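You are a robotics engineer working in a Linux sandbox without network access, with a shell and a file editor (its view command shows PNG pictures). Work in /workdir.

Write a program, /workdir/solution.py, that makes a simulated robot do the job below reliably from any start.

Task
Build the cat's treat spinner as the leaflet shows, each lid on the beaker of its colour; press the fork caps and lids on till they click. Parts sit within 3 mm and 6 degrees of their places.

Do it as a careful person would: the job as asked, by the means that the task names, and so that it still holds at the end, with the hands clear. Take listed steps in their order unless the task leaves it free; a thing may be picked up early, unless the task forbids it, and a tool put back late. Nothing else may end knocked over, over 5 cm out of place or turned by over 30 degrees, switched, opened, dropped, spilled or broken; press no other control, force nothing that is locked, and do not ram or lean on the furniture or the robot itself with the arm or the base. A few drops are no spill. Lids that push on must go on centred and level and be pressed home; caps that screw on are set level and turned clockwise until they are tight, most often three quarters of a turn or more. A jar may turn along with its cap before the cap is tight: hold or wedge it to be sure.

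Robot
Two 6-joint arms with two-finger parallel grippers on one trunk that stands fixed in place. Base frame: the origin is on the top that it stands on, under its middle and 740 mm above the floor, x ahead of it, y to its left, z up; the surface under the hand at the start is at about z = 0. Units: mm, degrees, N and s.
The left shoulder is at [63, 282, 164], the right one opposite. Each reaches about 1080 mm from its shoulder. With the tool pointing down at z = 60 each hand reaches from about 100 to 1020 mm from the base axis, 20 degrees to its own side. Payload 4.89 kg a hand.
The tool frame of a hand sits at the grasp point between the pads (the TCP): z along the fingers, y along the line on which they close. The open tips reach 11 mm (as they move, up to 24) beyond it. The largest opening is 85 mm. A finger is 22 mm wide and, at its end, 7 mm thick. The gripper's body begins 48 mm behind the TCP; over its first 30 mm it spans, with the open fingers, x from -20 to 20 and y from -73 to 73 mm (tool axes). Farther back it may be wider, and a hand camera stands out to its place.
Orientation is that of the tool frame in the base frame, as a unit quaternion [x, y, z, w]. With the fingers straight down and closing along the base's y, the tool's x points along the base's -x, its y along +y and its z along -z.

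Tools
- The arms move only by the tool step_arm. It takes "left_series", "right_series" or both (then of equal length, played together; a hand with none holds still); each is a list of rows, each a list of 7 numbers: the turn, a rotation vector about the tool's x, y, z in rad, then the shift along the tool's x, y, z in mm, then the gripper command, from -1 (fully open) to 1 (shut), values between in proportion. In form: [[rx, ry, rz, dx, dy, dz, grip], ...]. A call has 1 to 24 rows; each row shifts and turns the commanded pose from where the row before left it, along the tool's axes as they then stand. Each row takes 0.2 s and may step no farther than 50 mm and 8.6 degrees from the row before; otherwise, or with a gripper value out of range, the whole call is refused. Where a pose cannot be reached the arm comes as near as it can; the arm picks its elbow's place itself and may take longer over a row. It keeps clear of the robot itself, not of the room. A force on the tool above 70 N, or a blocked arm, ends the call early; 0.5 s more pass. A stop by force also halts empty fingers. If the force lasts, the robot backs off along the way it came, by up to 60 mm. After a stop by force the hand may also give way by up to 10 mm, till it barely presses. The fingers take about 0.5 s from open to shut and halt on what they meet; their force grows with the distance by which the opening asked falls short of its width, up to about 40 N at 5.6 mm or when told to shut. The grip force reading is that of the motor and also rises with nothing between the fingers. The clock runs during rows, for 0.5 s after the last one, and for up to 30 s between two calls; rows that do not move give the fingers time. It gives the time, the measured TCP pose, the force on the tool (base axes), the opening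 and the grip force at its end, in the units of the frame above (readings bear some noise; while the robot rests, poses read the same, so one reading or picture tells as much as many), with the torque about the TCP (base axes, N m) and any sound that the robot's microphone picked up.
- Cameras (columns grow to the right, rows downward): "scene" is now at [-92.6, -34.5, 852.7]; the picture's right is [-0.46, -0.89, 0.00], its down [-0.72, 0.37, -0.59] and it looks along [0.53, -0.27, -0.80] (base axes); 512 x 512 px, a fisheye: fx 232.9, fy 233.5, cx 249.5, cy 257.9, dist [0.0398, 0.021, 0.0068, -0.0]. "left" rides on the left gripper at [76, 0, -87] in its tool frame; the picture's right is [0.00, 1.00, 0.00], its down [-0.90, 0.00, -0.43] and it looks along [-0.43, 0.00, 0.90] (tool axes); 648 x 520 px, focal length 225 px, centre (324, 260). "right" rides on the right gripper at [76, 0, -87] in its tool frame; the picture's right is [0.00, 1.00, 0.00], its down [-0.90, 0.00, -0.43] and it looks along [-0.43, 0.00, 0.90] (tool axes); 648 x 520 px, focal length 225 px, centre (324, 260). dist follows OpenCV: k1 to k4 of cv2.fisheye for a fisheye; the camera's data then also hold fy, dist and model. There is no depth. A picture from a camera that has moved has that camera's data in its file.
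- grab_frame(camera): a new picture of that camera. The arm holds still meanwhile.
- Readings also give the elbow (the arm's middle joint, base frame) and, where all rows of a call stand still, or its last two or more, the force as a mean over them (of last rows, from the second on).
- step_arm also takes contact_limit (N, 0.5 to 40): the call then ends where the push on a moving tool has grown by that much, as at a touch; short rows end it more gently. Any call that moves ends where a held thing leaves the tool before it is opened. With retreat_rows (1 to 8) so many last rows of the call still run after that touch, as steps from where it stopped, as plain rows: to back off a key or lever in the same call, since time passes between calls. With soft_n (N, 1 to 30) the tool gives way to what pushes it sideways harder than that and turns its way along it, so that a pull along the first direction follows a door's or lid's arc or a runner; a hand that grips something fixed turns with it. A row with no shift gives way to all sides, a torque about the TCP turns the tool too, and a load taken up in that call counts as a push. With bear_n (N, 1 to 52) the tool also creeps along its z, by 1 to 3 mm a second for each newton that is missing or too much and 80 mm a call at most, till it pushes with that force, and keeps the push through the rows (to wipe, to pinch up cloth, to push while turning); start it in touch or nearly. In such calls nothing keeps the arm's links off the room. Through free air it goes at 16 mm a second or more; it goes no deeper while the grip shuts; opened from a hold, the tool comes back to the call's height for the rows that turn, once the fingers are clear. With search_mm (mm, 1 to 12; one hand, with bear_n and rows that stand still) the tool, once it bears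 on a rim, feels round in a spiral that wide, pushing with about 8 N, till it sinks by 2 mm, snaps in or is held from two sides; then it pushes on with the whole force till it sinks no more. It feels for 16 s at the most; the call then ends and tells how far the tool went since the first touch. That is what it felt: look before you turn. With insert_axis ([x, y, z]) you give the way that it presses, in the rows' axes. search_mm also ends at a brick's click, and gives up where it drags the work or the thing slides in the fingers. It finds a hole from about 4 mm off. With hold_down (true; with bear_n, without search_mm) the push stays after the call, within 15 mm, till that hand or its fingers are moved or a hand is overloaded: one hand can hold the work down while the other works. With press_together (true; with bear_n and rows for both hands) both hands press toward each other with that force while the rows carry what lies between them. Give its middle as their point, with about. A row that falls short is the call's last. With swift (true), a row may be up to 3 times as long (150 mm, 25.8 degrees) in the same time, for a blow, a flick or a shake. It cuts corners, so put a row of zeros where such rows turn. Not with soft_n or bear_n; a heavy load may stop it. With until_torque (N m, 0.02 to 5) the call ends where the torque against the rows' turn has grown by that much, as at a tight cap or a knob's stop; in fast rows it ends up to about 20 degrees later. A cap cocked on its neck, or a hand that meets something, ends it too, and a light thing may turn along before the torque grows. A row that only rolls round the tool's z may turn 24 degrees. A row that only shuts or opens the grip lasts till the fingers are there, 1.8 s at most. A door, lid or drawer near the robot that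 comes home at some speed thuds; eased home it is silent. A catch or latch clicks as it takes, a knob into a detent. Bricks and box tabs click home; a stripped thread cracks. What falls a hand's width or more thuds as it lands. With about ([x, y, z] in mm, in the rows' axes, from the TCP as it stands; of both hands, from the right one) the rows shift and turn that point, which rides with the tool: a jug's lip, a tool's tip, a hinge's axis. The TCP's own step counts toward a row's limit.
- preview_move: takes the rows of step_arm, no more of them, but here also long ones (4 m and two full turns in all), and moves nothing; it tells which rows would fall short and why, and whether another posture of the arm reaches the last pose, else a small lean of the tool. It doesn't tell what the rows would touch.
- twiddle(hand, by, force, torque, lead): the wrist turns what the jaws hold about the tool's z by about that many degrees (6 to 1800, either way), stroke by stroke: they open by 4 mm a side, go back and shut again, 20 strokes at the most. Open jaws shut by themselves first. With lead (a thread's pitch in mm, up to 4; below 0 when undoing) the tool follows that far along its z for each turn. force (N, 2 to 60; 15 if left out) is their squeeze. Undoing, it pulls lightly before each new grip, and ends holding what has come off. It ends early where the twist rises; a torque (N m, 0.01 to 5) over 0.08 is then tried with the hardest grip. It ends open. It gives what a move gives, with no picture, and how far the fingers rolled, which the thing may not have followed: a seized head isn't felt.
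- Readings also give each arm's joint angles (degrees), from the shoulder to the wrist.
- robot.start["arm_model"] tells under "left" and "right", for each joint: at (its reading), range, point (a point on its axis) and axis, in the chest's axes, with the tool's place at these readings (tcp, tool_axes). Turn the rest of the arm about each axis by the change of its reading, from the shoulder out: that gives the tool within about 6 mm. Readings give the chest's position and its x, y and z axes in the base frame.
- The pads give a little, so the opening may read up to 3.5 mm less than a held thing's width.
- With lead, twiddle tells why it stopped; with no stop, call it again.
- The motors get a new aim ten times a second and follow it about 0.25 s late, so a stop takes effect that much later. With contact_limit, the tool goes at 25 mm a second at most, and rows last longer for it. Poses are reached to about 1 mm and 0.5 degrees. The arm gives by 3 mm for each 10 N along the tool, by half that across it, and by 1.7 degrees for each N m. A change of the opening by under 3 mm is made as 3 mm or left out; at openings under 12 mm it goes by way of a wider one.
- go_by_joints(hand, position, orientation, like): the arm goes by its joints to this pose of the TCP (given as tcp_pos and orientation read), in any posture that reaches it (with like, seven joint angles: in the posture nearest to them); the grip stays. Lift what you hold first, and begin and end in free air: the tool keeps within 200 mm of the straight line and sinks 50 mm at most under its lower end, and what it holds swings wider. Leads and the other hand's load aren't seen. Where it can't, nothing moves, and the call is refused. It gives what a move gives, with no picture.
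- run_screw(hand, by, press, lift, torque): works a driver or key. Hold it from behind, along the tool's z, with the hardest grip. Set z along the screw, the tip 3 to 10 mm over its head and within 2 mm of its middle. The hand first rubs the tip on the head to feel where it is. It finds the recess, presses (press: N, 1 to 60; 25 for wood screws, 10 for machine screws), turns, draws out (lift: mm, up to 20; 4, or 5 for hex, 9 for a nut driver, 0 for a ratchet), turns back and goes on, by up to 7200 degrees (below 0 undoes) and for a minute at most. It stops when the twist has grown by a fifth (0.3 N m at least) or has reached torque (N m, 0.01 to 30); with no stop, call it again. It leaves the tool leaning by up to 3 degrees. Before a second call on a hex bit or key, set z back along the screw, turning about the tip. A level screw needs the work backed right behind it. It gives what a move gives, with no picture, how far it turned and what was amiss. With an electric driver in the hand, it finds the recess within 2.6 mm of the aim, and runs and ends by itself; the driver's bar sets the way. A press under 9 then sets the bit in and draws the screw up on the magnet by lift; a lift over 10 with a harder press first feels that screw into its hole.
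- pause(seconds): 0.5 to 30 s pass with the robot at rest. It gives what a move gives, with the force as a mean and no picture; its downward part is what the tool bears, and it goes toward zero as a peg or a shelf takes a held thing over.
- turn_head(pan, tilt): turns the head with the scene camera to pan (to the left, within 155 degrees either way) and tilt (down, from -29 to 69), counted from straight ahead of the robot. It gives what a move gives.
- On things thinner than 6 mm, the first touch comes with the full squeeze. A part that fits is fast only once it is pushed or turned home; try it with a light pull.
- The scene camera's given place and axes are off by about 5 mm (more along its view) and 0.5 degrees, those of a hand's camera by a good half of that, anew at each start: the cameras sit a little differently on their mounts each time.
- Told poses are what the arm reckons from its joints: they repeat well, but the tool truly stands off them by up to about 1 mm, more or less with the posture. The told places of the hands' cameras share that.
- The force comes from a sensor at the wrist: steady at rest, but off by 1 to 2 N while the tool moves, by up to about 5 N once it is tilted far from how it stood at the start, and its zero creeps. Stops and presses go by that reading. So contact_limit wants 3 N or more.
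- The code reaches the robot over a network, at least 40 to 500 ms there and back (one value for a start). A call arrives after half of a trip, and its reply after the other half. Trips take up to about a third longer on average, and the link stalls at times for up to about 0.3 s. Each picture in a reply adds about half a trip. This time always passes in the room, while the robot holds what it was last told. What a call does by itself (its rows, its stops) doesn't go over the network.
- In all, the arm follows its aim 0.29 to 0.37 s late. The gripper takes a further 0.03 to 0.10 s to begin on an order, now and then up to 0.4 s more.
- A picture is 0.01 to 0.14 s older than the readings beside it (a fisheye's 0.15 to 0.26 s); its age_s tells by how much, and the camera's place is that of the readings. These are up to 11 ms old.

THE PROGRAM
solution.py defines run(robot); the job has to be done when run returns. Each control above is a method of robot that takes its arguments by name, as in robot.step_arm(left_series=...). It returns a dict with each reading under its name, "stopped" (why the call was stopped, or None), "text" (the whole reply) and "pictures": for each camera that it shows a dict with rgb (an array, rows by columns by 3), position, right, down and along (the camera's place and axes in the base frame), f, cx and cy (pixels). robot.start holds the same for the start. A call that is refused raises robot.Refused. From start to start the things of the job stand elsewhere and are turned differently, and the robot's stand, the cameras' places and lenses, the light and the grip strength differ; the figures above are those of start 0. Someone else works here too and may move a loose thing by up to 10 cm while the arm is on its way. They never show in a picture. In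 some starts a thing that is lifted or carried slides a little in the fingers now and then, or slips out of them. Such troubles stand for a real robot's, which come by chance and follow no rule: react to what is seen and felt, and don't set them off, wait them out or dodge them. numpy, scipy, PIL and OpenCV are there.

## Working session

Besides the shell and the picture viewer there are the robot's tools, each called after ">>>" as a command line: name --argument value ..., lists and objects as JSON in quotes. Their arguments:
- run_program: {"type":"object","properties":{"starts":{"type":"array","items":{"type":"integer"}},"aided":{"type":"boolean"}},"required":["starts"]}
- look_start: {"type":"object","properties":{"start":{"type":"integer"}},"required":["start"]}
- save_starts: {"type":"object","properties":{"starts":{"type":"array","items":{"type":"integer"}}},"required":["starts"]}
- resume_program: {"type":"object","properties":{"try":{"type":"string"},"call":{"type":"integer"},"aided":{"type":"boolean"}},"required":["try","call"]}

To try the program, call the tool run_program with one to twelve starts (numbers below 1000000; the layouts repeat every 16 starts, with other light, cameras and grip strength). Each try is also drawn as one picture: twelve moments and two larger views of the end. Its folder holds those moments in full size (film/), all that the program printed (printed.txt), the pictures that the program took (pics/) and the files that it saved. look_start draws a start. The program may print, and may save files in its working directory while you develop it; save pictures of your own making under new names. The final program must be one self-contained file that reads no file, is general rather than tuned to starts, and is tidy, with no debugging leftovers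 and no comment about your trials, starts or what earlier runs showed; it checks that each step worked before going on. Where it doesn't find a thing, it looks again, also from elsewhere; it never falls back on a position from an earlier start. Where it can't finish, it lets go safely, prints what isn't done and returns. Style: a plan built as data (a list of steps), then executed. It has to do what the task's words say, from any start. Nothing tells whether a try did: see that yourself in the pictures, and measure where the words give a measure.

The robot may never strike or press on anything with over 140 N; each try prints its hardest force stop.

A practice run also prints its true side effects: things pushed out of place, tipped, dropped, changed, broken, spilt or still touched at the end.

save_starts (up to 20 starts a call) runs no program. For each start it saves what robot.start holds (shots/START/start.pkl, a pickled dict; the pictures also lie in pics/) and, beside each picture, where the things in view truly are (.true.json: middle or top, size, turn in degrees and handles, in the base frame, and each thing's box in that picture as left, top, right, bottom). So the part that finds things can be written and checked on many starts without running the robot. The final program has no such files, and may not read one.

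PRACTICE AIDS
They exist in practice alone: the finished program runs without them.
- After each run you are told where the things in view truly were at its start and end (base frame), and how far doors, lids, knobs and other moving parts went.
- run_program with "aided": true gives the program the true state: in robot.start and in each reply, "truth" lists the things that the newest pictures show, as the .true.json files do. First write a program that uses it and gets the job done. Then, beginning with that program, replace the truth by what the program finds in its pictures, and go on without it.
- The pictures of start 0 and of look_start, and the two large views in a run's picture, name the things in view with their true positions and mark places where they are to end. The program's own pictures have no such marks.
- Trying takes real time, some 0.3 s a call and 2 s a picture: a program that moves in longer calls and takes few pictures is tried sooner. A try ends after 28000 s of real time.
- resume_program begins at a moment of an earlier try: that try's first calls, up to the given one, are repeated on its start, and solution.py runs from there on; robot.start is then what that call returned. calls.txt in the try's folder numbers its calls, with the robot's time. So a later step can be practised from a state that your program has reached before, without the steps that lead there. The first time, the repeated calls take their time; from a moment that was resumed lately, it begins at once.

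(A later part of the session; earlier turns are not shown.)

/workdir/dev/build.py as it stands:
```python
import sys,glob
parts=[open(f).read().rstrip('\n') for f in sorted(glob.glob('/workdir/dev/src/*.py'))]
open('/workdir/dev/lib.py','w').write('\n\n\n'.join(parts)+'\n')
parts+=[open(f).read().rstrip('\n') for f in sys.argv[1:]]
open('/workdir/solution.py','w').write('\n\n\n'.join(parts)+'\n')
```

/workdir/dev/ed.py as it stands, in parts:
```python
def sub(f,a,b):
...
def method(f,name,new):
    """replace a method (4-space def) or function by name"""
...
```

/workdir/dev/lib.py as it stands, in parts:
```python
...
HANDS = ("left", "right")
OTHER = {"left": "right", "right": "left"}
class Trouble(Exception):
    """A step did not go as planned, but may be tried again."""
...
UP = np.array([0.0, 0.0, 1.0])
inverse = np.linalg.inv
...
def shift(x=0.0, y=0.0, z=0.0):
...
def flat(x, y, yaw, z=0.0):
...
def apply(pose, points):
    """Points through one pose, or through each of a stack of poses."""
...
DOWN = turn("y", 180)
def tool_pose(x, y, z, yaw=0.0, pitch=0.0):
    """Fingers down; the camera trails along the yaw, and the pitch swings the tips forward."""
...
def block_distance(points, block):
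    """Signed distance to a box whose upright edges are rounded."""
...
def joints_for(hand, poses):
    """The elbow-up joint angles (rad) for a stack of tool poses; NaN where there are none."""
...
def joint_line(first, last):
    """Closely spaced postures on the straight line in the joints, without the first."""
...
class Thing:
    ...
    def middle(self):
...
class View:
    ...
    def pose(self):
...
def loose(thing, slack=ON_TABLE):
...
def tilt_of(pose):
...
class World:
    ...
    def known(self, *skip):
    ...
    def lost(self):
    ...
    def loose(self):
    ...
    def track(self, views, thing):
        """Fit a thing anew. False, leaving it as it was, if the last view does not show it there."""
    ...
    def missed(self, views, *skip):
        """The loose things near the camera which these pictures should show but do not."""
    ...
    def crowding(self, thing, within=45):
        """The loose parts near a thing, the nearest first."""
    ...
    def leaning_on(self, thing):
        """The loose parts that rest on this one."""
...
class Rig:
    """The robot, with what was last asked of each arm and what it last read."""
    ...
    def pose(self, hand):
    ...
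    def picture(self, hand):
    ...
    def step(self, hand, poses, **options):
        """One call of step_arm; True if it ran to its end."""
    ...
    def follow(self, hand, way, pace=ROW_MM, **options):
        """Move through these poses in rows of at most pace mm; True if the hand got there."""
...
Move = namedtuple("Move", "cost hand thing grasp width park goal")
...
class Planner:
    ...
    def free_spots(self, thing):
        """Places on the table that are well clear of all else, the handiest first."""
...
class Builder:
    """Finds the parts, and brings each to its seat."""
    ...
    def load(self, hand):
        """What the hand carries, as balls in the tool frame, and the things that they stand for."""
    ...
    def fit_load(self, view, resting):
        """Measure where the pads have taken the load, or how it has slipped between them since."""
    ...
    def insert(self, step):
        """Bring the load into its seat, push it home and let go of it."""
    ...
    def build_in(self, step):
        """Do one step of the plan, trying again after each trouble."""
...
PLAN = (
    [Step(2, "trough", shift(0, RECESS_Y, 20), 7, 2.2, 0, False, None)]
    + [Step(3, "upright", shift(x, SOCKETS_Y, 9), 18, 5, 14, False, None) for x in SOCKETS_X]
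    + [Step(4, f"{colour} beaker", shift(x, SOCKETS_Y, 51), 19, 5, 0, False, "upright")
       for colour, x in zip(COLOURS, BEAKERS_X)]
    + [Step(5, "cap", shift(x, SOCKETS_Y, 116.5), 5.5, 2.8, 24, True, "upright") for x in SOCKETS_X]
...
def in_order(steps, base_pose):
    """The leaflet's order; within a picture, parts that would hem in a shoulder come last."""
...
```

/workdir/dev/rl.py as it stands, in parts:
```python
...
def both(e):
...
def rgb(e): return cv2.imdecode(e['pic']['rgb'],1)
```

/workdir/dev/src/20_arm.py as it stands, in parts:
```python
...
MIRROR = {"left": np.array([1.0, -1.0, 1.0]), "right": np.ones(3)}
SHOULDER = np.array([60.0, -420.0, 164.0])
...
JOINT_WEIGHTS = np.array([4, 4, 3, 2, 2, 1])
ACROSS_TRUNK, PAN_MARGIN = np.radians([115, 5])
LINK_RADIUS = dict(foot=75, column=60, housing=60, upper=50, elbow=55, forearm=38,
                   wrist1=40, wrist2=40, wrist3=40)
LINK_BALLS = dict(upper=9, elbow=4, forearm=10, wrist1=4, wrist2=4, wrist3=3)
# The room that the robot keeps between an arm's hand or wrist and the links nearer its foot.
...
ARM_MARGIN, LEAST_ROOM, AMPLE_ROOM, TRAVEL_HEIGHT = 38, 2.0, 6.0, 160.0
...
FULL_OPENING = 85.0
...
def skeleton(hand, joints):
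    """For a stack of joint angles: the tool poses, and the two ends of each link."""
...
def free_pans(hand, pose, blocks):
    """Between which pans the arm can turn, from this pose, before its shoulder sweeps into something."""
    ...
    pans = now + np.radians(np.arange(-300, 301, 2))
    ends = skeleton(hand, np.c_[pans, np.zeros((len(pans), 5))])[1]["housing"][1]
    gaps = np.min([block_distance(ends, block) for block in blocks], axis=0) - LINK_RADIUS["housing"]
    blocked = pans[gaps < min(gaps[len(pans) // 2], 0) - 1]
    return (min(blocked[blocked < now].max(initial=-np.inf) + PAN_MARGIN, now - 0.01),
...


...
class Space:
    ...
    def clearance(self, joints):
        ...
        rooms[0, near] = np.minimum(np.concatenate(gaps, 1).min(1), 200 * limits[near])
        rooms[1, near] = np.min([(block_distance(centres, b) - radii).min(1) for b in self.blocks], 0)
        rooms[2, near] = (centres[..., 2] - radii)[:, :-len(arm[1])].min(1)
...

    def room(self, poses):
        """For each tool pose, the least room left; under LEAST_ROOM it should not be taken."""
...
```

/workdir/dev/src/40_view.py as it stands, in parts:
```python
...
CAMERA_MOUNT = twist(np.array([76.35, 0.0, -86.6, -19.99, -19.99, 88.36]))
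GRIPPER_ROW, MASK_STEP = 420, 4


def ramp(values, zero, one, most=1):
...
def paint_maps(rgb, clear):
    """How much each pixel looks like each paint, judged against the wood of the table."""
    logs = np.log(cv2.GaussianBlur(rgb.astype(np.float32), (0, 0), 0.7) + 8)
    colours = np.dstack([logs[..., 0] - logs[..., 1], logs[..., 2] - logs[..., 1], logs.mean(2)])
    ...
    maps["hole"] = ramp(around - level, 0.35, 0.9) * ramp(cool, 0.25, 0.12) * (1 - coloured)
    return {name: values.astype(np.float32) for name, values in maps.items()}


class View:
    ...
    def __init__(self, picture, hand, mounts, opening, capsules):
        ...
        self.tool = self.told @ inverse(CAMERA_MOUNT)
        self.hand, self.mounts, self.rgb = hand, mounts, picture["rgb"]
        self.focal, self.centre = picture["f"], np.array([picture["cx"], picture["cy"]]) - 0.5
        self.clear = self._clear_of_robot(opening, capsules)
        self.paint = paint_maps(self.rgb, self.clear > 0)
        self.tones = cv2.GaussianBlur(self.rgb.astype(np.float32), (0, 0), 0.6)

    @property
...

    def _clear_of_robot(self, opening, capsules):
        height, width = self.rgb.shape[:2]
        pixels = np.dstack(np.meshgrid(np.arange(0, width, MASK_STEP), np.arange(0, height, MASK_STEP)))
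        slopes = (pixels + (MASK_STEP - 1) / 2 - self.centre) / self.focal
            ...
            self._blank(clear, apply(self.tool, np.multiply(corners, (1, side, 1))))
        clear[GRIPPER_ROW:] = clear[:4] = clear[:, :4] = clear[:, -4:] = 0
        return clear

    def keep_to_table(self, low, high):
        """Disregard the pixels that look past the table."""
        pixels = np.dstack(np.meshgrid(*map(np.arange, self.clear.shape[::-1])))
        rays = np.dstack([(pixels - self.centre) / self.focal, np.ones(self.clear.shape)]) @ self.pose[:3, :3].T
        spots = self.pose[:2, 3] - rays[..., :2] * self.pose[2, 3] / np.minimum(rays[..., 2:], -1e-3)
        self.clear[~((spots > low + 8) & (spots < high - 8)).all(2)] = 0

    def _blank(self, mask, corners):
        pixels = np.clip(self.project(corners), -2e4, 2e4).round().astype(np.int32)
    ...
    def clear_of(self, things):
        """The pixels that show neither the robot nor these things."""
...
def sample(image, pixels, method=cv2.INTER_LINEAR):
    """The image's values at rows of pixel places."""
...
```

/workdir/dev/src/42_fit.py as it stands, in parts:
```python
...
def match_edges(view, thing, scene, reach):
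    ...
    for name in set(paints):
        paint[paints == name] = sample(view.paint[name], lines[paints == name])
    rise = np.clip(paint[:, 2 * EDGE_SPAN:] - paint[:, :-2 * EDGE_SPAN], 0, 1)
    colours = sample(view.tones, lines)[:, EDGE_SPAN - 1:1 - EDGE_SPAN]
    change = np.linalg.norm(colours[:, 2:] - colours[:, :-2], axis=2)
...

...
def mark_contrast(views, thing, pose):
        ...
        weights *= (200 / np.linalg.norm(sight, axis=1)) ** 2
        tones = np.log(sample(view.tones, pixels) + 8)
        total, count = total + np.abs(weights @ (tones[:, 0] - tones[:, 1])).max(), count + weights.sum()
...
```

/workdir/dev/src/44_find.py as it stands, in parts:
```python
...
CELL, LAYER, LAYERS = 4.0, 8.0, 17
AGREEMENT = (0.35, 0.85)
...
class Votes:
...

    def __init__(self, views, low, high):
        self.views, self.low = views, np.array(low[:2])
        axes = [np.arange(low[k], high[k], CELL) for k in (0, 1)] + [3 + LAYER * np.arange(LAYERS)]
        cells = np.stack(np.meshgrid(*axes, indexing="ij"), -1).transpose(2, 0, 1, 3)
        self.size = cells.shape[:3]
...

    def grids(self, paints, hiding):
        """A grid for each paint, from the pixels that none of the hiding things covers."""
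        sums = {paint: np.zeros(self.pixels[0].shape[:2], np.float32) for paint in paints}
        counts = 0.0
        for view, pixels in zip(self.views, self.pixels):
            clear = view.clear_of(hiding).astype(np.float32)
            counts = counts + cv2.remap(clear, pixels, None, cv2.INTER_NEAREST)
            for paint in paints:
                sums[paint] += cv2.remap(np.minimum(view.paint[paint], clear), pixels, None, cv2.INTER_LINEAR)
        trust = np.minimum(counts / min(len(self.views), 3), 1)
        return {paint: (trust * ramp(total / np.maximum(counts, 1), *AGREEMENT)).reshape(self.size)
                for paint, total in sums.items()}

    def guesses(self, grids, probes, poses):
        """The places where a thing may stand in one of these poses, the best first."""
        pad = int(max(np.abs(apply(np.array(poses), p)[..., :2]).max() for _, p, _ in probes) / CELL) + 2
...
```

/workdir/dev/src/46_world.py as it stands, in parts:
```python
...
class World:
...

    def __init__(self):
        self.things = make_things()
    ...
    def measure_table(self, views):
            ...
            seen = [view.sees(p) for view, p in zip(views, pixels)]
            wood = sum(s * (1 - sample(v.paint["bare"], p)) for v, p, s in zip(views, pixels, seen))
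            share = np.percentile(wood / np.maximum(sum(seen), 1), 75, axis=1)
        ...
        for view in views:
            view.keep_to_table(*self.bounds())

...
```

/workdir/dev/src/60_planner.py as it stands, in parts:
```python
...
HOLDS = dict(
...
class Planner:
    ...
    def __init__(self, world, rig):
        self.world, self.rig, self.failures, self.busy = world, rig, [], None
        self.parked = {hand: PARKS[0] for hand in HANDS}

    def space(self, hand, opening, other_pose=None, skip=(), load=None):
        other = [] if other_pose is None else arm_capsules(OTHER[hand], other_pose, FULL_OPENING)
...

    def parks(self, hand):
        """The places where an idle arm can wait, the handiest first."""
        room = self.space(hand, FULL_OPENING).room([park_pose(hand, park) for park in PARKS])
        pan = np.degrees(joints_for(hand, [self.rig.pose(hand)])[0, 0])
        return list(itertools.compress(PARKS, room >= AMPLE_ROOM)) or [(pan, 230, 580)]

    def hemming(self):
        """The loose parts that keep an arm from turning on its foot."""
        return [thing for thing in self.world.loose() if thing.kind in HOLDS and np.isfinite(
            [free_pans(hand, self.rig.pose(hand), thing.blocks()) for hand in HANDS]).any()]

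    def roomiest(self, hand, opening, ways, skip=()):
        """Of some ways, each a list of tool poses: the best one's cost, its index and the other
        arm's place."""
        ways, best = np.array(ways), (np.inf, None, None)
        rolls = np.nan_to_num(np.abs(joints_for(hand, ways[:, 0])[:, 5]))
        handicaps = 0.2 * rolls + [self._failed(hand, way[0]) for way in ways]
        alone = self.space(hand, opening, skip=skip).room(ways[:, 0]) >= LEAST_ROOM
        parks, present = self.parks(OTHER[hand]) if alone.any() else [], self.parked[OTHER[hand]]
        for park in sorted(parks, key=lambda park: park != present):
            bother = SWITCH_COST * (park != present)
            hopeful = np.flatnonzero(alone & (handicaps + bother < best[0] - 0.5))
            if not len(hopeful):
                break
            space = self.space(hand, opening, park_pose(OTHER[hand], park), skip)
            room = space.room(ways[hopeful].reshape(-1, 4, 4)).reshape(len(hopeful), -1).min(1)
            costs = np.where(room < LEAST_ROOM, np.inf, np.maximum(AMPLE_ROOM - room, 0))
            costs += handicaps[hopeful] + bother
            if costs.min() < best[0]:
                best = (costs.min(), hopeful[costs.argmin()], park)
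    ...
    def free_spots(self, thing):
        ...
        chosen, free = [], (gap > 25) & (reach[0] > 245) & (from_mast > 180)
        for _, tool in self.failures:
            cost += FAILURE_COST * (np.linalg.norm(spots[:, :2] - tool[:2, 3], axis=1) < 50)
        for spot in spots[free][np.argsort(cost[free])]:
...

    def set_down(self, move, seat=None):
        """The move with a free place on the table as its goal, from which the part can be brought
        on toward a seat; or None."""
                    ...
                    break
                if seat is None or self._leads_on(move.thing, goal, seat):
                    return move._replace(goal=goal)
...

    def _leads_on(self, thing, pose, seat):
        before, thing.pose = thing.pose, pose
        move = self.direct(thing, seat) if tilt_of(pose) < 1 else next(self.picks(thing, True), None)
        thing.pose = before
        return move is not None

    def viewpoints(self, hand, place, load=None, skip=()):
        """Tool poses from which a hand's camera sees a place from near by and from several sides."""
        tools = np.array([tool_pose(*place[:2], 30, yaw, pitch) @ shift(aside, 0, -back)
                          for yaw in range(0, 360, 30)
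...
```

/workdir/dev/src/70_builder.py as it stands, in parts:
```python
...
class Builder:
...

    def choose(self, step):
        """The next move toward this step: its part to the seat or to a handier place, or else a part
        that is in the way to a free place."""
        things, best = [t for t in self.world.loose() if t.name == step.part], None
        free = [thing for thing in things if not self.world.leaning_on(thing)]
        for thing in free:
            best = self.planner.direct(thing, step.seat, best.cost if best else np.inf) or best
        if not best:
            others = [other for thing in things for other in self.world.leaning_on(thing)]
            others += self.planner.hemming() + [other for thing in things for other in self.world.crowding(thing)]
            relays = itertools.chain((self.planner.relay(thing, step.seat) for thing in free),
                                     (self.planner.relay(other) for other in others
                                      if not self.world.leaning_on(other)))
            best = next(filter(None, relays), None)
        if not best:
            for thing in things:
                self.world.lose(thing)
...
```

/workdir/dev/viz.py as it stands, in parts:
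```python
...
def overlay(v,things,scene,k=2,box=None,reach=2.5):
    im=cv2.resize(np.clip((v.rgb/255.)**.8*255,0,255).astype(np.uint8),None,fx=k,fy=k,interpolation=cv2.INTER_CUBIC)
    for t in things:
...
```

```bash
cd /workdir && cat > /tmp/e.py <<'EOF'
import sys; sys.path.insert(0,'dev')
from ed import *
sub('40_view.py','GRIPPER_ROW, MASK_STEP = 420, 4\n','''GRIPPER_ROW, MASK_STEP = 424, 4
FULL_PAINT, TONE_STEPS = 256, 64  # The maps of a picture are kept as whole numbers, to save memory.
''')
sub('40_view.py','return {name: values.astype(np.float32) for name, values in maps.items()}','return {name: (FULL_PAINT * values).astype(np.int16) for name, values in maps.items()}')
sub('40_view.py','''        self.hand, self.mounts, self.rgb = hand, mounts, picture["rgb"]
''','''        self.hand, self.mounts, rgb = hand, mounts, picture["rgb"][:GRIPPER_ROW].astype(np.float32)
''')
sub('40_view.py','''        self.clear = self._clear_of_robot(opening, capsules)
        self.paint = paint_maps(self.rgb, self.clear > 0)
        self.tones = cv2.GaussianBlur(self.rgb.astype(np.float32), (0, 0), 0.6)
''','''        self.clear = self._clear_of_robot(*rgb.shape[:2], opening, capsules)
        self.paints = paint_maps(rgb, self.clear > 0)
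        self.tones = (TONE_STEPS * cv2.GaussianBlur(rgb, (0, 0), 0.6)).astype(np.int16)
''')
sub('40_view.py','cv2.GaussianBlur(rgb.astype(np.float32), (0, 0), 0.7)','cv2.GaussianBlur(rgb, (0, 0), 0.7)')
sub('40_view.py','''    def _clear_of_robot(self, opening, capsules):
        height, width = self.rgb.shape[:2]
''','''    def paint(self, name, pixels):
        return sample(self.paints[name], pixels) / FULL_PAINT

    def tone(self, pixels):
        return sample(self.tones, pixels) / TONE_STEPS

    def homography(self, plane):
        """What takes the points of a plane to pixels; its columns are two steps and an origin."""
        lens = np.array([[self.focal, 0, self.centre[0]], [0, self.focal, self.centre[1]], [0, 0, 1]])
        return lens @ inverse(self.pose)[:3] @ np.vstack([plane, (0, 0, 1)])

    def _clear_of_robot(self, height, width, opening, capsules):
''')
sub('40_view.py','clear[GRIPPER_ROW:] = clear[:4] =','clear[-4:] = clear[:4] =')
method('40_view.py','keep_to_table','''    def keep_to_table(self, low, high):
        """Disregard the pixels that look past the table."""
        to_table = inverse(self.homography(np.eye(3) * (1, 1, 0))).astype(np.float32)
        rows, columns = (np.arange(count, dtype=np.float32) for count in self.clear.shape)
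        x, y, scale = (a * columns + b * rows[:, None] + c for a, b, c in to_table)
        for values, least, most in zip((x, y), low + 8, high - 8):
            self.clear[(values < least * scale) | (values > most * scale)] = 0
''')
sub('42_fit.py','sample(view.paint[name], lines[paints == name])','view.paint(name, lines[paints == name])')
sub('42_fit.py','sample(view.tones, lines)[','view.tone(lines)[')
sub('42_fit.py','sample(view.tones, pixels)','view.tone(pixels)')
sub('46_world.py','sample(v.paint["bare"], p)','v.paint("bare", p)')
method('44_find.py','__init__','''    def __init__(self, views, low, high):
        self.views, self.low = views, low
        self.size = (LAYERS, *(int(count) for count in np.ceil((high - low) / CELL)))
''')
method('44_find.py','grids','''    def grids(self, paints, hiding):
        """A grid for each paint, from the pixels that none of the hiding things covers."""
        sums = np.zeros((*self.size, len(paints) + 1), np.int16)
        for view in self.views:
            clear = FULL_PAINT * view.clear_of(hiding).astype(np.int16)
            image = np.dstack([np.minimum(view.paints[paint], clear) for paint in paints] + [clear])
            for k, layer in enumerate(sums):
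                plane = np.c_[(0, CELL, 0), (CELL, 0, 0), (*self.low, 3 + LAYER * k)]
                layer += cv2.warpPerspective(image, view.homography(plane), self.size[:0:-1],
                                             flags=cv2.INTER_NEAREST | cv2.WARP_INVERSE_MAP)
        counts = sums[..., -1] / np.float32(FULL_PAINT)
        trust = np.minimum(counts / min(len(self.views), 3), 1)
        return {paint: trust * ramp(sums[..., k] / np.maximum(FULL_PAINT * counts, 1), *AGREEMENT)
                for k, paint in enumerate(paints)}
''')
# the shoulder
sub('20_arm.py','ACROSS_TRUNK, PAN_MARGIN = np.radians([115, 5])\n','''ACROSS_TRUNK, PAN_MARGIN = np.radians([115, 5])
# The upper arm is solid farther out than it looks, and its lower end hangs under the shoulder.
HEEL, UPPER_GIRTH = np.array([0.0, 138.0, -8.0]), 79.0
''')
sub('20_arm.py','''    ends = skeleton(hand, np.c_[pans, np.zeros((len(pans), 5))])[1]["housing"][1]
    gaps = np.min([block_distance(ends, block) for block in blocks], axis=0) - LINK_RADIUS["housing"]
''','''    heels = (Rotation.from_rotvec(pans[:, None] * UP).apply(HEEL) + SHOULDER) * MIRROR[hand]
    gaps = np.min([block_distance(heels, block) for block in blocks], axis=0) - UPPER_GIRTH
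''')
sub('20_arm.py','blocked = pans[gaps < min(gaps[len(pans) // 2], 0) - 1]','blocked = pans[gaps < min(gaps[len(pans) // 2] - 0.3, 0)]')
sub('20_arm.py','''        rooms[1, near] = np.min(''','''        radii[-len(arm[1]):][1:LINK_BALLS["upper"]] = UPPER_GIRTH
        rooms[1, near] = np.min(''')
EOF
python3 /tmp/e.py; python3 dev/build.py; sed -i 's/(v.rgb\/255.)/(v.tones\/64.\/255.)/' dev/viz.py;  for s in 4 15; do timeout 250 python3 dev/t_surv.py 022_start$s & done; wait
```

```text
022_start4 9+7s MB 286 bba:0.9/0(0.96) lle:3.1/0(0.72) ttr:0.3/-1(0.87) rli:0.7/0(0.91) yli:0.4/0(0.87) bli:0.7/0(0.84) rbe:0.9/-1(0.73) ybe:0.5/0(0.62) bbe:0.6/1(0.63) uup:0.6/1(0.81) uup:1.1/0(0.74) uup:1.6/0(0.74) uup:1.4/0(0.68) cca:1.0/0(0.91) cca:1.1/-1(0.78) cca:1.1/0(0.77) cca:0.9/0(0.66)
022_start15 8+18s MB 282 bba:1.3/-1(0.91) lle:(?)(0.56) ttr:1.9/0(0.84) rli:2.3/0(0.82) yli:2.2/0(0.73) bli:34.6/0/T75:0(0.64) rbe:2.7/0(0.71) ybe:2.2/0(0.63) bbe:3.4/-2(0.54) uup:0.8/0(0.86) uup:0.9/-1(0.78) uup:0.9/1(0.79) uup:0.9/-1(0.65) cca:0.6/0(0.92) cca:1.0/0(0.90) cca:1.3/0(0.90) cca:0.7/0(0.89)
```

```bash
cd /workdir && (timeout 280 python3 dev/t_plan.py 0 1 2 3 4 5 6 15 > /tmp/a.txt 2>&1 & timeout 280 python3 dev/t_plan.py 7 8 9 10 11 12 13 14 > /tmp/b.txt 2>&1; wait); cat /tmp/a.txt /tmp/b.txt | cut -c1-330
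```

```text
0 5s rows 1385 | tt r | uu r | uu r | uu r | uu l | rb l | yb r | bb r | cc r | cc r | cc r | cc l | rl l | yl l15 | bl l
1 6s rows 1535 | tt r22R r | uu r | uu r | uu r | uu r45 | rb r | yb r | bb r | cc r | cc r | cc r | cc r | rl r | yl l | bl l
2 9s rows 1551 | tt l | uu l | uu l | uu l | uu l | rb r | yb r30R r | bb r | cc r | cc r | cc l | cc l45 | rl l | yl l | bl l
3 5s rows 1467 | tt l | uu l | uu l | uu r | uu l | rb l | yb r | bb r | cc r | cc r | cc r | cc l | rl r | yl r | bl l15
4 6s rows 1604 | tt r | uu r | uu r | uu r | uu l | rb l | yb r | bb l30R l | cc l | cc l | cc l | cc l15 | rl l | yl l | bl r
5 5s rows 1490 | tt l15 | uu l | uu l | uu l15 | uu l | rb r | yb r | bb r | cc l | cc l | cc l | cc l30 | rl l | yl l15 | bl r
6 9s rows 1494 | tt l | uu l | uu l | uu l | uu l30 | rb l | yb l | bb l | cc l | cc l30 | cc l45 | cc r30 | rl r15 | yl l | bl r
15 13s rows 1294 | tt r | uu r | uu r | uu r | uu l | bb l15R r | rb r | yb r | cc r | cc r | cc r | cc l15 | bl [no grasp fits the blue lid] [no grasp fits the blue lid] [no grasp fits the blue lid] [no grasp fits the blue lid] [no grasp fits the blue lid] [no grasp fits the blue lid] [no grasp fits the blue lid] [no grasp fits
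7 12s rows 1532 | tt l | uu l | uu l | uu l | uu l (3s) | yb l | bb l30 | rb l | cc l | cc l | cc l | cc r15 | yl l30 | bl l15 | rl r
8 4s rows 1379 | tt l | uu l | uu l | uu l | uu l | rb r | yb r | bb r | cc r | cc r | cc l | cc l | rl r15 | yl r30 | bl r
9 7s rows 1440 | tt l | uu r | uu r | uu r | uu r | rb r | yb r | bb r | cc r | cc r | cc r | cc l | rl r30 | yl l | bl r
10 4s rows 1220 | tt l | uu l | uu l | uu l | uu l | rb r | yb r | bb r | cc r | cc r | cc r | cc l | rl r15 | yl r MISSING
11 5s rows 1249 | tt r | uu l | uu l | uu l MISSING | rb r | yb r | bb r | cc r | cc r | cc r15 MISSING | rl r15 | yl r | bl r
12 6s rows 1398 | tt l | uu l | uu l | uu r15 | uu r30 | rb r | yb r | bb r | cc r | cc r | cc r | cc r | rl r | yl l | bl l
13 11s rows 1650 | tt lR l15R l | uu l | uu l | uu l | uu l | rb l | yb l | bb l | cc l | cc l15 | cc l15 | cc r15R l | rl l | yl l | bl l
14 7s rows 1540 | tt l60R l | uu l | uu l | uu l | uu r | rb r30 | yb r | bb r | cc l | cc l | cc l | cc r | rl r | yl l15 | bl l
```

```bash
cd /workdir && cat > dev/x_sweep.py <<'EOF'
def run(robot):
    rig=Rig(robot)
    def goj(hand,b):
        a=joints_for(hand,[rig.pose(hand)])[0]
        rig.follow(hand,list(skeleton(hand,joint_line(a,b))[0]))
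    for h in HANDS: rig.follow(h,[shift(z=400-rig.pose(h)[2,3])@rig.pose(h)])
    for h in HANDS: goj(h,np.radians([8,0,90,90,90,0]))
    for hand,name,place in (('right','red beaker',(203,-309)),('left','upright',(151,264))):
        o=OTHER[hand]; s=MIRROR[hand][1]
        def where():
            r=robot.grab_frame(camera=o)
            T=[x for x in r['truth'] if x['name']==name and np.linalg.norm(np.array(x['centre'][:2])-place)<40]
            return (np.array(T[0]['centre']),T[0]['tilt'],T[0]['yaw']) if T else (None,None,None)
        goj(hand,np.radians([4,0,90,90,90,0]))
        for p in (tool_pose(290,40*s,300,-90*s,0),tool_pose(290,-10*s,260,-110*s,30)): goj(o,joints_for(o,[p])[0])
        p0,_,_=where(); th=np.degrees(np.arctan2(p0[1]*s+420,p0[0]-60)); n=0
        for pan in np.arange(min(th-90+26,2),th-90-4,-1.5):
            goj(hand,np.radians([pan,0,90,90,90,0]))
            p,t,y=where()
            if p is None: print('hidden'); break
            real=np.degrees(joints_for(hand,[rig.pose(hand)])[0,0]); loc=apply(inverse(flat(60,-420,real)),p*MIRROR[hand])
            if np.linalg.norm(p-p0)>1.2 or t>0: n+=1
            if n or pan<th-90: print(round(real,1),p,t,y,'ahead,lateral',loc.round(1))
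            if n>=3: break
        goj(hand,np.radians([8,0,90,90,90,0])); goj(o,joints_for(o,[tool_pose(290,40*s,300,-90*s,0)])[0]); goj(o,np.radians([8,0,90,90,90,0]))
EOF
python3 dev/build.py dev/x_sweep.py
```

```text
(no output)
```

>>> run_program --starts '[13]' --aided true

```text
start 13: the program ran to its end; ended at 76 s after 62 calls; force stops 0; side effects: none; picture: runs/027_start13/film.png
truly, at the start (base frame, mm): spinner base middle [240.0, 32.0, 14.0], turned 146.0 degrees; treat trough middle [284.0, 556.0, 11.0], turned 154.0 degrees; upright middle [508.0, 467.0, 57.0], turned -145.0 degrees; upright middle [212.0, 244.0, 57.0], turned 39.0 degrees; upright middle [543.0, 413.0, 57.0], turned -55.0 degrees; upright middle [151.0, 264.0, 57.0], turned 21.0 degrees; red beaker middle [203.0, -309.0, 40.0], turned 123.0 degrees; yellow beaker middle [572.0, -154.0, 40.0], turned -91.0 degrees; blue beaker middle [584.0, -269.0, 40.0], turned 156.0 degrees; fork cap middle [450.0, 287.0, 9.0], turned 151.0 degrees; fork cap middle [292.0, 425.0, 9.0], turned -121.0 degrees; fork cap middle [267.0, 343.0, 9.0], turned 2.0 degrees; fork cap middle [185.0, 352.0, 9.0], turned -124.0 degrees; red lid middle [256.0, -190.0, 8.0], turned 77.0 degrees; yellow lid middle [368.0, -188.0, 8.0], turned 99.0 degrees; blue lid middle [415.0, -352.0, 8.0], turned -82.0 degrees
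truly, at the end (base frame, mm): spinner base middle [240.0, 32.0, 14.0], turned 146.0 degrees; treat trough middle [284.0, 556.0, 11.0], turned 154.0 degrees; upright middle [508.0, 467.0, 57.0], turned -145.0 degrees; upright middle [212.0, 244.0, 57.0], turned 39.0 degrees; upright middle [543.0, 413.0, 57.0], turned -55.0 degrees; upright middle [151.0, 264.0, 57.0], turned 21.0 degrees; red beaker middle [208.0, -310.0, 40.0], turned 123.0 degrees; yellow beaker middle [572.0, -154.0, 40.0], turned -91.0 degrees; blue beaker middle [584.0, -269.0, 40.0], turned 156.0 degrees; fork cap middle [450.0, 287.0, 9.0], turned 151.0 degrees; fork cap middle [292.0, 425.0, 9.0], turned -121.0 degrees; fork cap middle [267.0, 343.0, 9.0], turned 2.0 degrees; fork cap middle [185.0, 352.0, 9.0], turned -124.0 degrees; red lid middle [256.0, -190.0, 8.0], turned 77.0 degrees; yellow lid middle [368.0, -188.0, 8.0], turned 99.0 degrees; blue lid middle [415.0, -352.0, 8.0], turned -82.0 degrees
-48.7 [ 204. -309.   40.] 1 123.0 ahead,lateral [ 11.7 181.4  40. ]
-50.2 [ 206. -311.   41.] 3 122.0 ahead,lateral [  9.9 181.9  41. ]
-51.7 [ 208. -313.   42.] 6 122.0 ahead,lateral [  7.8 182.5  42. ]
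-5.8 [153. 265.  57.] 2 21.0 ahead,lateral [ 76.8 163.6  57. ]
-7.4 [155. 265.  57.] 4 21.0 ahead,lateral [ 74.2 166.   57. ]
-8.8 [157. 266.  57.] 6 21.0 ahead,lateral [ 72.3 167.   57. ]
```

```bash
cd /workdir && cat > /tmp/e.py <<'EOF'
import sys; sys.path.insert(0,'dev')
from ed import *
sub('20_arm.py','HEEL, UPPER_GIRTH = np.array([0.0, 138.0, -8.0]), 79.0','HEEL, UPPER_GIRTH = np.array([0.0, 136.0, -6.0]), 83.5')
sub('60_planner.py','''        self.parked = {hand: PARKS[0] for hand in HANDS}
''','''        self.parked = {hand: PARKS[0] for hand in HANDS}
        self.later_pans = {hand: (-np.inf, np.inf) for hand in HANDS}
''')
method('60_planner.py','parks','''    def parks(self, hand):
        """The places where an idle arm can wait, the handiest first."""
        poses = [park_pose(hand, park) for park in PARKS]
        free = self.space(hand, FULL_OPENING).room(poses) >= AMPLE_ROOM
        pan = np.degrees(joints_for(hand, [self.rig.pose(hand)])[0, 0])
        return (list(itertools.compress(PARKS, free & self._stay_open(hand, poses)))
                or list(itertools.compress(PARKS, free)) or [(pan, 230, 580)])

    def foresee(self, shape, seat):
        """Note how far the arms can turn away from the base once a part stands in this seat."""
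        pose = self.world.base.pose @ seat
        blocks = [block._replace(pose=pose @ block.pose) for block in shape.blocks]
        self.later_pans = {hand: free_pans(hand, tool_pose(*pose[:2, 3], 200), blocks) for hand in HANDS}

    def _stay_open(self, hand, tools):
        pans, (low, high) = joints_for(hand, tools)[:, 0], self.later_pans[hand]
        return (low < pans) & (pans < high)

    def cut_off(self, thing):
        """Whether the part that is built in next will keep the arms from turning to a loose part."""
        if not np.isfinite(list(self.later_pans.values())).any():
            return False
        tools = np.array([shift(z=LIFT) @ thing.pose @ spin @ grasp.pose for spin in spins_of(thing)
                          for grasp in grasps_of(thing.kind, thing.shape) if grasp.cost < 3])
        fitting = {hand: self.space(hand, FULL_OPENING, skip=self.world.known()).room(tools) >= AMPLE_ROOM
                   for hand in HANDS}
        return (np.any(list(fitting.values()))
                and not any((fitting[hand] & self._stay_open(hand, tools)).any() for hand in HANDS))
''')
sub('60_planner.py','if seat is None or self._leads_on(move.thing, goal, seat):','if self._leads_on(move.thing, goal, seat):')
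method('60_planner.py','_leads_on','''    def _leads_on(self, thing, pose, seat):
        before, thing.pose = thing.pose, pose
        if seat is None:
            good = not self.cut_off(thing)
        else:
            good = self.direct(thing, seat) if tilt_of(pose) < 1 else next(self.picks(thing, True), None)
        thing.pose = before
        return bool(good)
''')
method('70_builder.py','choose','''    def choose(self, step):
        """The next move toward this step: its part to the seat or to a handier place. Parts that are
        in the way, or that it would cut off from the arms, first go to a free place."""
        things, best = [t for t in self.world.loose() if t.name == step.part], None
        self.planner.foresee(things[0].shape, step.seat)
        cut_off = [t for t in self.world.loose() if t.kind in HOLDS and t not in things and self.planner.cut_off(t)]
        for thing in things:
            if not self.world.leaning_on(thing):
                best = self.planner.direct(thing, step.seat, best.cost if best else np.inf) or best
        best = self.planner.make_room(cut_off) or best or self.planner.make_room(things, step.seat)
        if not best:
            for thing in things:
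                self.world.lose(thing)
            raise Trouble(f"no grasp fits the {step.part}")
        return best
''')
sub('60_planner.py','''    def set_down(self, move, seat=None):
''','''    def make_room(self, things, seat=None):
        """A move that takes one of these parts to a handier place, or else one that is in their way."""
        others = [other for thing in things for other in self.world.leaning_on(thing)]
        others += self.hemming() if things else []
        others += [other for thing in things for other in self.world.crowding(thing)]
        relays = (self.relay(thing, seat if thing in things else None) for thing in things + others
                  if not self.world.leaning_on(thing))
        return next(filter(None, relays), None)

    def set_down(self, move, seat=None):
''')
EOF
python3 /tmp/e.py; python3 dev/build.py;  (timeout 280 python3 dev/t_plan.py 0 1 2 3 4 5 6 15 > /tmp/a.txt 2>&1 & timeout 280 python3 dev/t_plan.py 7 8 9 10 11 12 13 14 > /tmp/b.txt 2>&1; wait); cat /tmp/a.txt /tmp/b.txt | cut -c1-330
```

```text
0 5s rows 1385 | tt r | uu r | uu r | uu r | uu l | rb l | yb r | bb r | cc r | cc r | cc r | cc l | rl l | yl l15 | bl l
1 6s rows 1535 | tt r22R r | uu r | uu r | uu r | uu r45 | rb r | yb r | bb r | cc r | cc r | cc r | cc r | rl r | yl l | bl l
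2 10s rows 1551 | tt l | uu l | uu l | uu l | uu l | rb r | yb r30R r | bb r | cc r | cc r | cc l | cc l45 | rl l | yl l | bl l
3 5s rows 1467 | tt l | uu l | uu l | uu r | uu l | rb l | yb r | bb r | cc r | cc r | cc r | cc l | rl r | yl r | bl l15
4 6s rows 1604 | tt r | uu r | uu r | uu r | uu l | rb l | yb r | bb l30R l | cc l | cc l | cc l | cc l15 | rl l | yl l | bl r
5 5s rows 1492 | tt l15 | uu l | uu l | uu l15 | uu l | rb r | yb r | bb r | cc l | cc l | cc l | cc l30 | rl l | yl l15 | bl r
6 9s rows 1494 | tt l | uu l | uu l | uu l | uu l30 | rb l | yb l | bb l | cc l | cc l30 | cc l45 | cc r30 | rl r15 | yl l | bl r
15 17s rows 1400 | tt r | uu r | uu r | uu r | uu l | bb l15R r | rb r | yb r15R r | cc r | cc r | cc r | cc l15 | bl [no grasp fits the blue lid] [no grasp fits the blue lid] [no grasp fits the blue lid] [no grasp fits the blue lid] [no grasp fits the blue lid] [no grasp fits the blue lid] [no grasp fits the blue lid] [no grasp
7 12s rows 1532 | tt l | uu l | uu l | uu l | uu l (3s) | yb l | bb l30 | rb l | cc l | cc l | cc l | cc r15 | yl l30 | bl l15 | rl r
8 4s rows 1379 | tt l | uu l | uu l | uu l | uu l | rb r | yb r | bb r | cc r | cc r | cc l | cc l | rl r15 | yl r30 | bl r
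9 7s rows 1440 | tt l | uu r | uu r | uu r | uu r | rb r | yb r | bb r | cc r | cc r | cc r | cc l | rl r30 | yl l | bl r
10 4s rows 1220 | tt l | uu l | uu l | uu l | uu l | rb r | yb r | bb r | cc r | cc r | cc r | cc l | rl r15 | yl r MISSING
11 5s rows 1249 | tt r | uu l | uu l | uu l MISSING | rb r | yb r | bb r | cc r | cc r | cc r15 MISSING | rl r15 | yl r | bl r
12 6s rows 1398 | tt l | uu l | uu l | uu r15 | uu r30 | rb r | yb r | bb r | cc r | cc r | cc r | cc r | rl r | yl l | bl l
13 11s rows 1650 | tt lR l15R l | uu l | uu l | uu l | uu l | rb l | yb l | bb l | cc l | cc l15 | cc l15 | cc r15R l | rl l | yl l | bl l
14 8s rows 1561 | tt rR l | uu l | uu l | uu l | uu l | rb r30 | yb r | bb r | cc l | cc l | cc l | cc r | rl r | yl l15 | bl l
```

```bash
cd /workdir && cat > /tmp/d.py <<'EOF'
import sys; sys.path.insert(0,'dev')
from t_plan import *
W=layout(15); B=Sim(W); lib.print=lambda *a:None
_t=B.take
def take(m):
    P=B.planner
    print(m.thing.name,m.thing.middle.round(),m.hand,None if m.goal is None else m.goal[:2,3].round(),{h:np.degrees(v).round() for h,v in P.later_pans.items()},[t.name for t in W.loose() if t.kind in HOLDS and P.cut_off(t)],m.park); _t(m)
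B.take=take
lib.MOST_MOVES=6
try:
    for st in in_order(PLAN,W.base.pose): B.build_in(st)
except Impasse as e: print(e)
print([(t.name,t.middle.round()) for t in W.loose()], W.lost())
for h in HANDS: print(np.degrees(joints_for(h,[B.rig.pose(h)])), np.degrees(free_pans(h,B.rig.pose(h),W.blocks())))
EOF
timeout 200 python3 /tmp/d.py
```

```text
trough [374. 310.  11.] right None {'left': array([-inf,  inf]), 'right': array([-inf,  inf])} [] (-25, 360, 400)
upright [ 311. -172.   56.] right None {'left': array([-inf,  inf]), 'right': array([-inf,  inf])} [] (-25, 360, 400)
upright [429.  94.  56.] right None {'left': array([-inf,  inf]), 'right': array([-inf,  inf])} [] (-25, 360, 400)
upright [344. 176.  56.] right None {'left': array([-inf,  inf]), 'right': array([-inf,  inf])} [] (-25, 360, 400)
upright [162. 206.  57.] left None {'left': array([-inf,  inf]), 'right': array([-inf,  inf])} [] (0, 360, 400)
yellow beaker [ 166. -319.   40.] left [290.  76.] {'left': array([-inf,  inf]), 'right': array([-inf,  inf])} [] (30, 230, 580)
blue beaker [ 159. -665.   40.] right None {'left': array([-inf,  inf]), 'right': array([-inf,  inf])} [] (-25, 360, 400)
red beaker [ 336. -459.   40.] right None {'left': array([-inf,  inf]), 'right': array([-inf,  inf])} [] (-25, 360, 400)
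yellow lid [ 269. -553.    8.] right [440.  76.] {'left': array([-inf,  inf]), 'right': array([ 15., 343.])} ['yellow lid', 'blue lid'] (-25, 360, 400)
yellow beaker [290.  76.  40.] right None {'left': array([-inf,  inf]), 'right': array([ 15., 343.])} ['blue lid'] (-25, 360, 400)
cap [127.  14.   8.] right None {'left': array([-inf,  inf]), 'right': array([-inf,  inf])} [] (-25, 360, 400)
cap [344. -57.   8.] right None {'left': array([-inf,  inf]), 'right': array([-inf,  inf])} [] (-25, 360, 400)
cap [ 309. -112.    8.] right None {'left': array([-inf,  inf]), 'right': array([-inf,  inf])} [] (-25, 360, 400)
cap [ 36. 172.   8.] left None {'left': array([-inf,  inf]), 'right': array([-inf,  inf])} [] (30, 230, 580)
the blue lid could not be built in
[('base', array([  64., -156.,   14.])), ('leaflet', array([ 504., -256.,  133.])), ('red lid', array([ -64., -359.,    8.])), ('yellow lid', array([440.,  76.,   8.]))] [<lib.Thing object at 0x7f8984cb9130>]
[[ 65.88  18.79  88.73 100.67  76.62  62.57]] [-inf  inf]
[[ 30.   -22.07  69.7   47.64  90.    -0.  ]] [15. inf]
```

```bash
cd /workdir && cat > /tmp/e.py <<'EOF'
import sys; sys.path.insert(0,'dev')
from ed import *
sub('60_planner.py','''        for _, tool in self.failures:
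''','''        tools = [shift(*spot) @ DOWN for spot in spots]
        free &= np.any([self._stay_open(hand, tools) for hand in HANDS], axis=0)
        for _, tool in self.failures:
''')
EOF
python3 /tmp/e.py; python3 dev/build.py; timeout 200 python3 /tmp/d.py | tail -14 | cut -c1-200
```

```text
upright [162. 206.  57.] left None {'left': array([-inf,  inf]), 'right': array([-inf,  inf])} [] (0, 360, 400)
yellow beaker [ 166. -319.   40.] left [290.  76.] {'left': array([-inf,  inf]), 'right': array([-inf,  inf])} [] (30, 230, 580)
blue beaker [ 159. -665.   40.] right None {'left': array([-inf,  inf]), 'right': array([-inf,  inf])} [] (-25, 360, 400)
red beaker [ 336. -459.   40.] right None {'left': array([-inf,  inf]), 'right': array([-inf,  inf])} [] (-25, 360, 400)
yellow lid [ 269. -553.    8.] right [440.  76.] {'left': array([-inf,  inf]), 'right': array([ 15., 343.])} ['yellow lid', 'blue lid'] (-25, 360, 400)
yellow beaker [290.  76.  40.] right None {'left': array([-inf,  inf]), 'right': array([ 15., 343.])} ['blue lid'] (-25, 360, 400)
cap [127.  14.   8.] right None {'left': array([-inf,  inf]), 'right': array([-inf,  inf])} [] (-25, 360, 400)
cap [344. -57.   8.] right None {'left': array([-inf,  inf]), 'right': array([-inf,  inf])} [] (-25, 360, 400)
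cap [ 309. -112.    8.] right None {'left': array([-inf,  inf]), 'right': array([-inf,  inf])} [] (-25, 360, 400)
cap [ 36. 172.   8.] left None {'left': array([-inf,  inf]), 'right': array([-inf,  inf])} [] (30, 230, 580)
the blue lid could not be built in
[('base', array([  64., -156.,   14.])), ('leaflet', array([ 504., -256.,  133.])), ('red lid', array([ -64., -359.,    8.])), ('yellow lid', array([440.,  76.,   8.]))] [<lib.Thing object at 0x7fa40e
[[ 65.88  18.79  88.73 100.67  76.62  62.57]] [-inf  inf]
[[ 30.   -22.07  69.7   47.64  90.    -0.  ]] [15. inf]
```

```bash
cd /workdir && cat > /tmp/d.py <<'EOF'
import sys; sys.path.insert(0,'dev')
from t_plan import *
W=layout(15); B=Sim(W); lib.print=lambda *a:None
_t=B.take
def take(m):
    P=B.planner
    if m.thing.name=='yellow beaker' and m.goal is None:
        t=[t for t in W.things if t.name=='blue lid'][0]
        print('pans',[np.degrees(free_pans(h,B.rig.pose(h),W.blocks())) for h in HANDS],[np.degrees(joints_for(h,[B.rig.pose(h)])[0,0]) for h in HANDS])
        print('spots',np.round(P.free_spots(t))[:,:2].tolist())
        M=list(P.picks(t,True)); print('picks',[(m.hand,round(m.cost,1)) for m in M])
        for m in M[:2]: print(P.set_down(m) is not None)
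        print([(x.name,x.middle.round()[:2].tolist()) for x in W.loose()])
        sys.exit()
    _t(m)
B.take=take
for st in in_order(PLAN,W.base.pose): B.build_in(st)
EOF
timeout 200 python3 /tmp/d.py
```

```text
pans [array([-inf,  inf]), array([-inf,  inf])] [np.float64(-24.999999999999996), np.float64(44.00565629451082)]
spots [[-40.0, -764.0], [50.0, -794.0], [-130.0, -734.0], [140.0, -794.0], [-100.0, -824.0], [230.0, -764.0]]
picks [('right', np.float64(0.9)), ('right', np.float64(1.6)), ('right', np.float64(2.2)), ('right', np.float64(3.5)), ('right', np.float64(3.8)), ('right', np.float64(5.8)), ('right', np.float64(5.5))]
False
False
[('base', [64.0, -156.0]), ('leaflet', [504.0, -256.0]), ('red lid', [-64.0, -359.0]), ('yellow lid', [440.0, 76.0]), ('blue lid', [12.0, -668.0]), ('yellow beaker', [290.0, 76.0]), ('cap', [36.0, 172.0]), ('cap', [344.0, -57.0]), ('cap', [127.0, 14.0]), ('cap', [309.0, -112.0])]
```

```bash
cd /workdir && cat > /tmp/e.py <<'EOF'
import sys; sys.path.insert(0,'dev')
from ed import *
method('60_planner.py','_stay_open','''    def _stay_open(self, hand, tools):
        joints, (low, high) = joints_for(hand, tools), self.later_pans[hand]
        return np.isfinite(joints).all(1) & (low < joints[:, 0]) & (joints[:, 0] < high)
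''')
EOF
python3 /tmp/e.py; python3 dev/build.py dev/x_log.py; (timeout 200 python3 dev/t_plan.py 15 & timeout 200 python3 dev/t_plan.py 7 13 2; wait) | cut -c1-300
cat > dev/smoke.py <<'EOF'
"""replay logged pictures through look/fit_load/track to catch crashes"""
from rl import *
import lib
L=load(sys.argv[1] if len(sys.argv)>1 else '020_start0')
class R: pass
for e in L[14::5]:
    W,v,held=both(e); B=Builder.__new__(Builder); B.world=W; h=e['state']['held']
    if held:
        B.held=Move(0,h[0],held,h[2],h[3],None,None); B.fit_load(v,None); B.fit_load(v,held.pose)
    W.missed([v]); W.track([v],W.base)
print('smoke ok')
EOF
timeout 250 python3 dev/smoke.py
```

```text
7 13s rows 1532 | tt l | uu l | uu l | uu l | uu l (4s) | yb l | bb l30 | rb l | cc l | cc l | cc l | cc r15 | yl l30 | bl l15 | rl r
15 19s rows 1830 | tt r | uu r | uu r | uu r | uu l | bb l15R r | rb r | yb r15R r15R (3s) r | cc r | cc r | cc r | cc l15 | bl r | rl r30 | yl r
13 11s rows 1650 | tt lR l15R l | uu l | uu l | uu l | uu l | rb l | yb l | bb l | cc l | cc l15 | cc l15 | cc r15R l | rl l | yl l | bl l
2 9s rows 1551 | tt l | uu l | uu l | uu l | uu l | rb r | yb r30R r | bb r | cc r | cc r | cc l | cc l45 | rl l | yl l | bl l
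smoke ok
```

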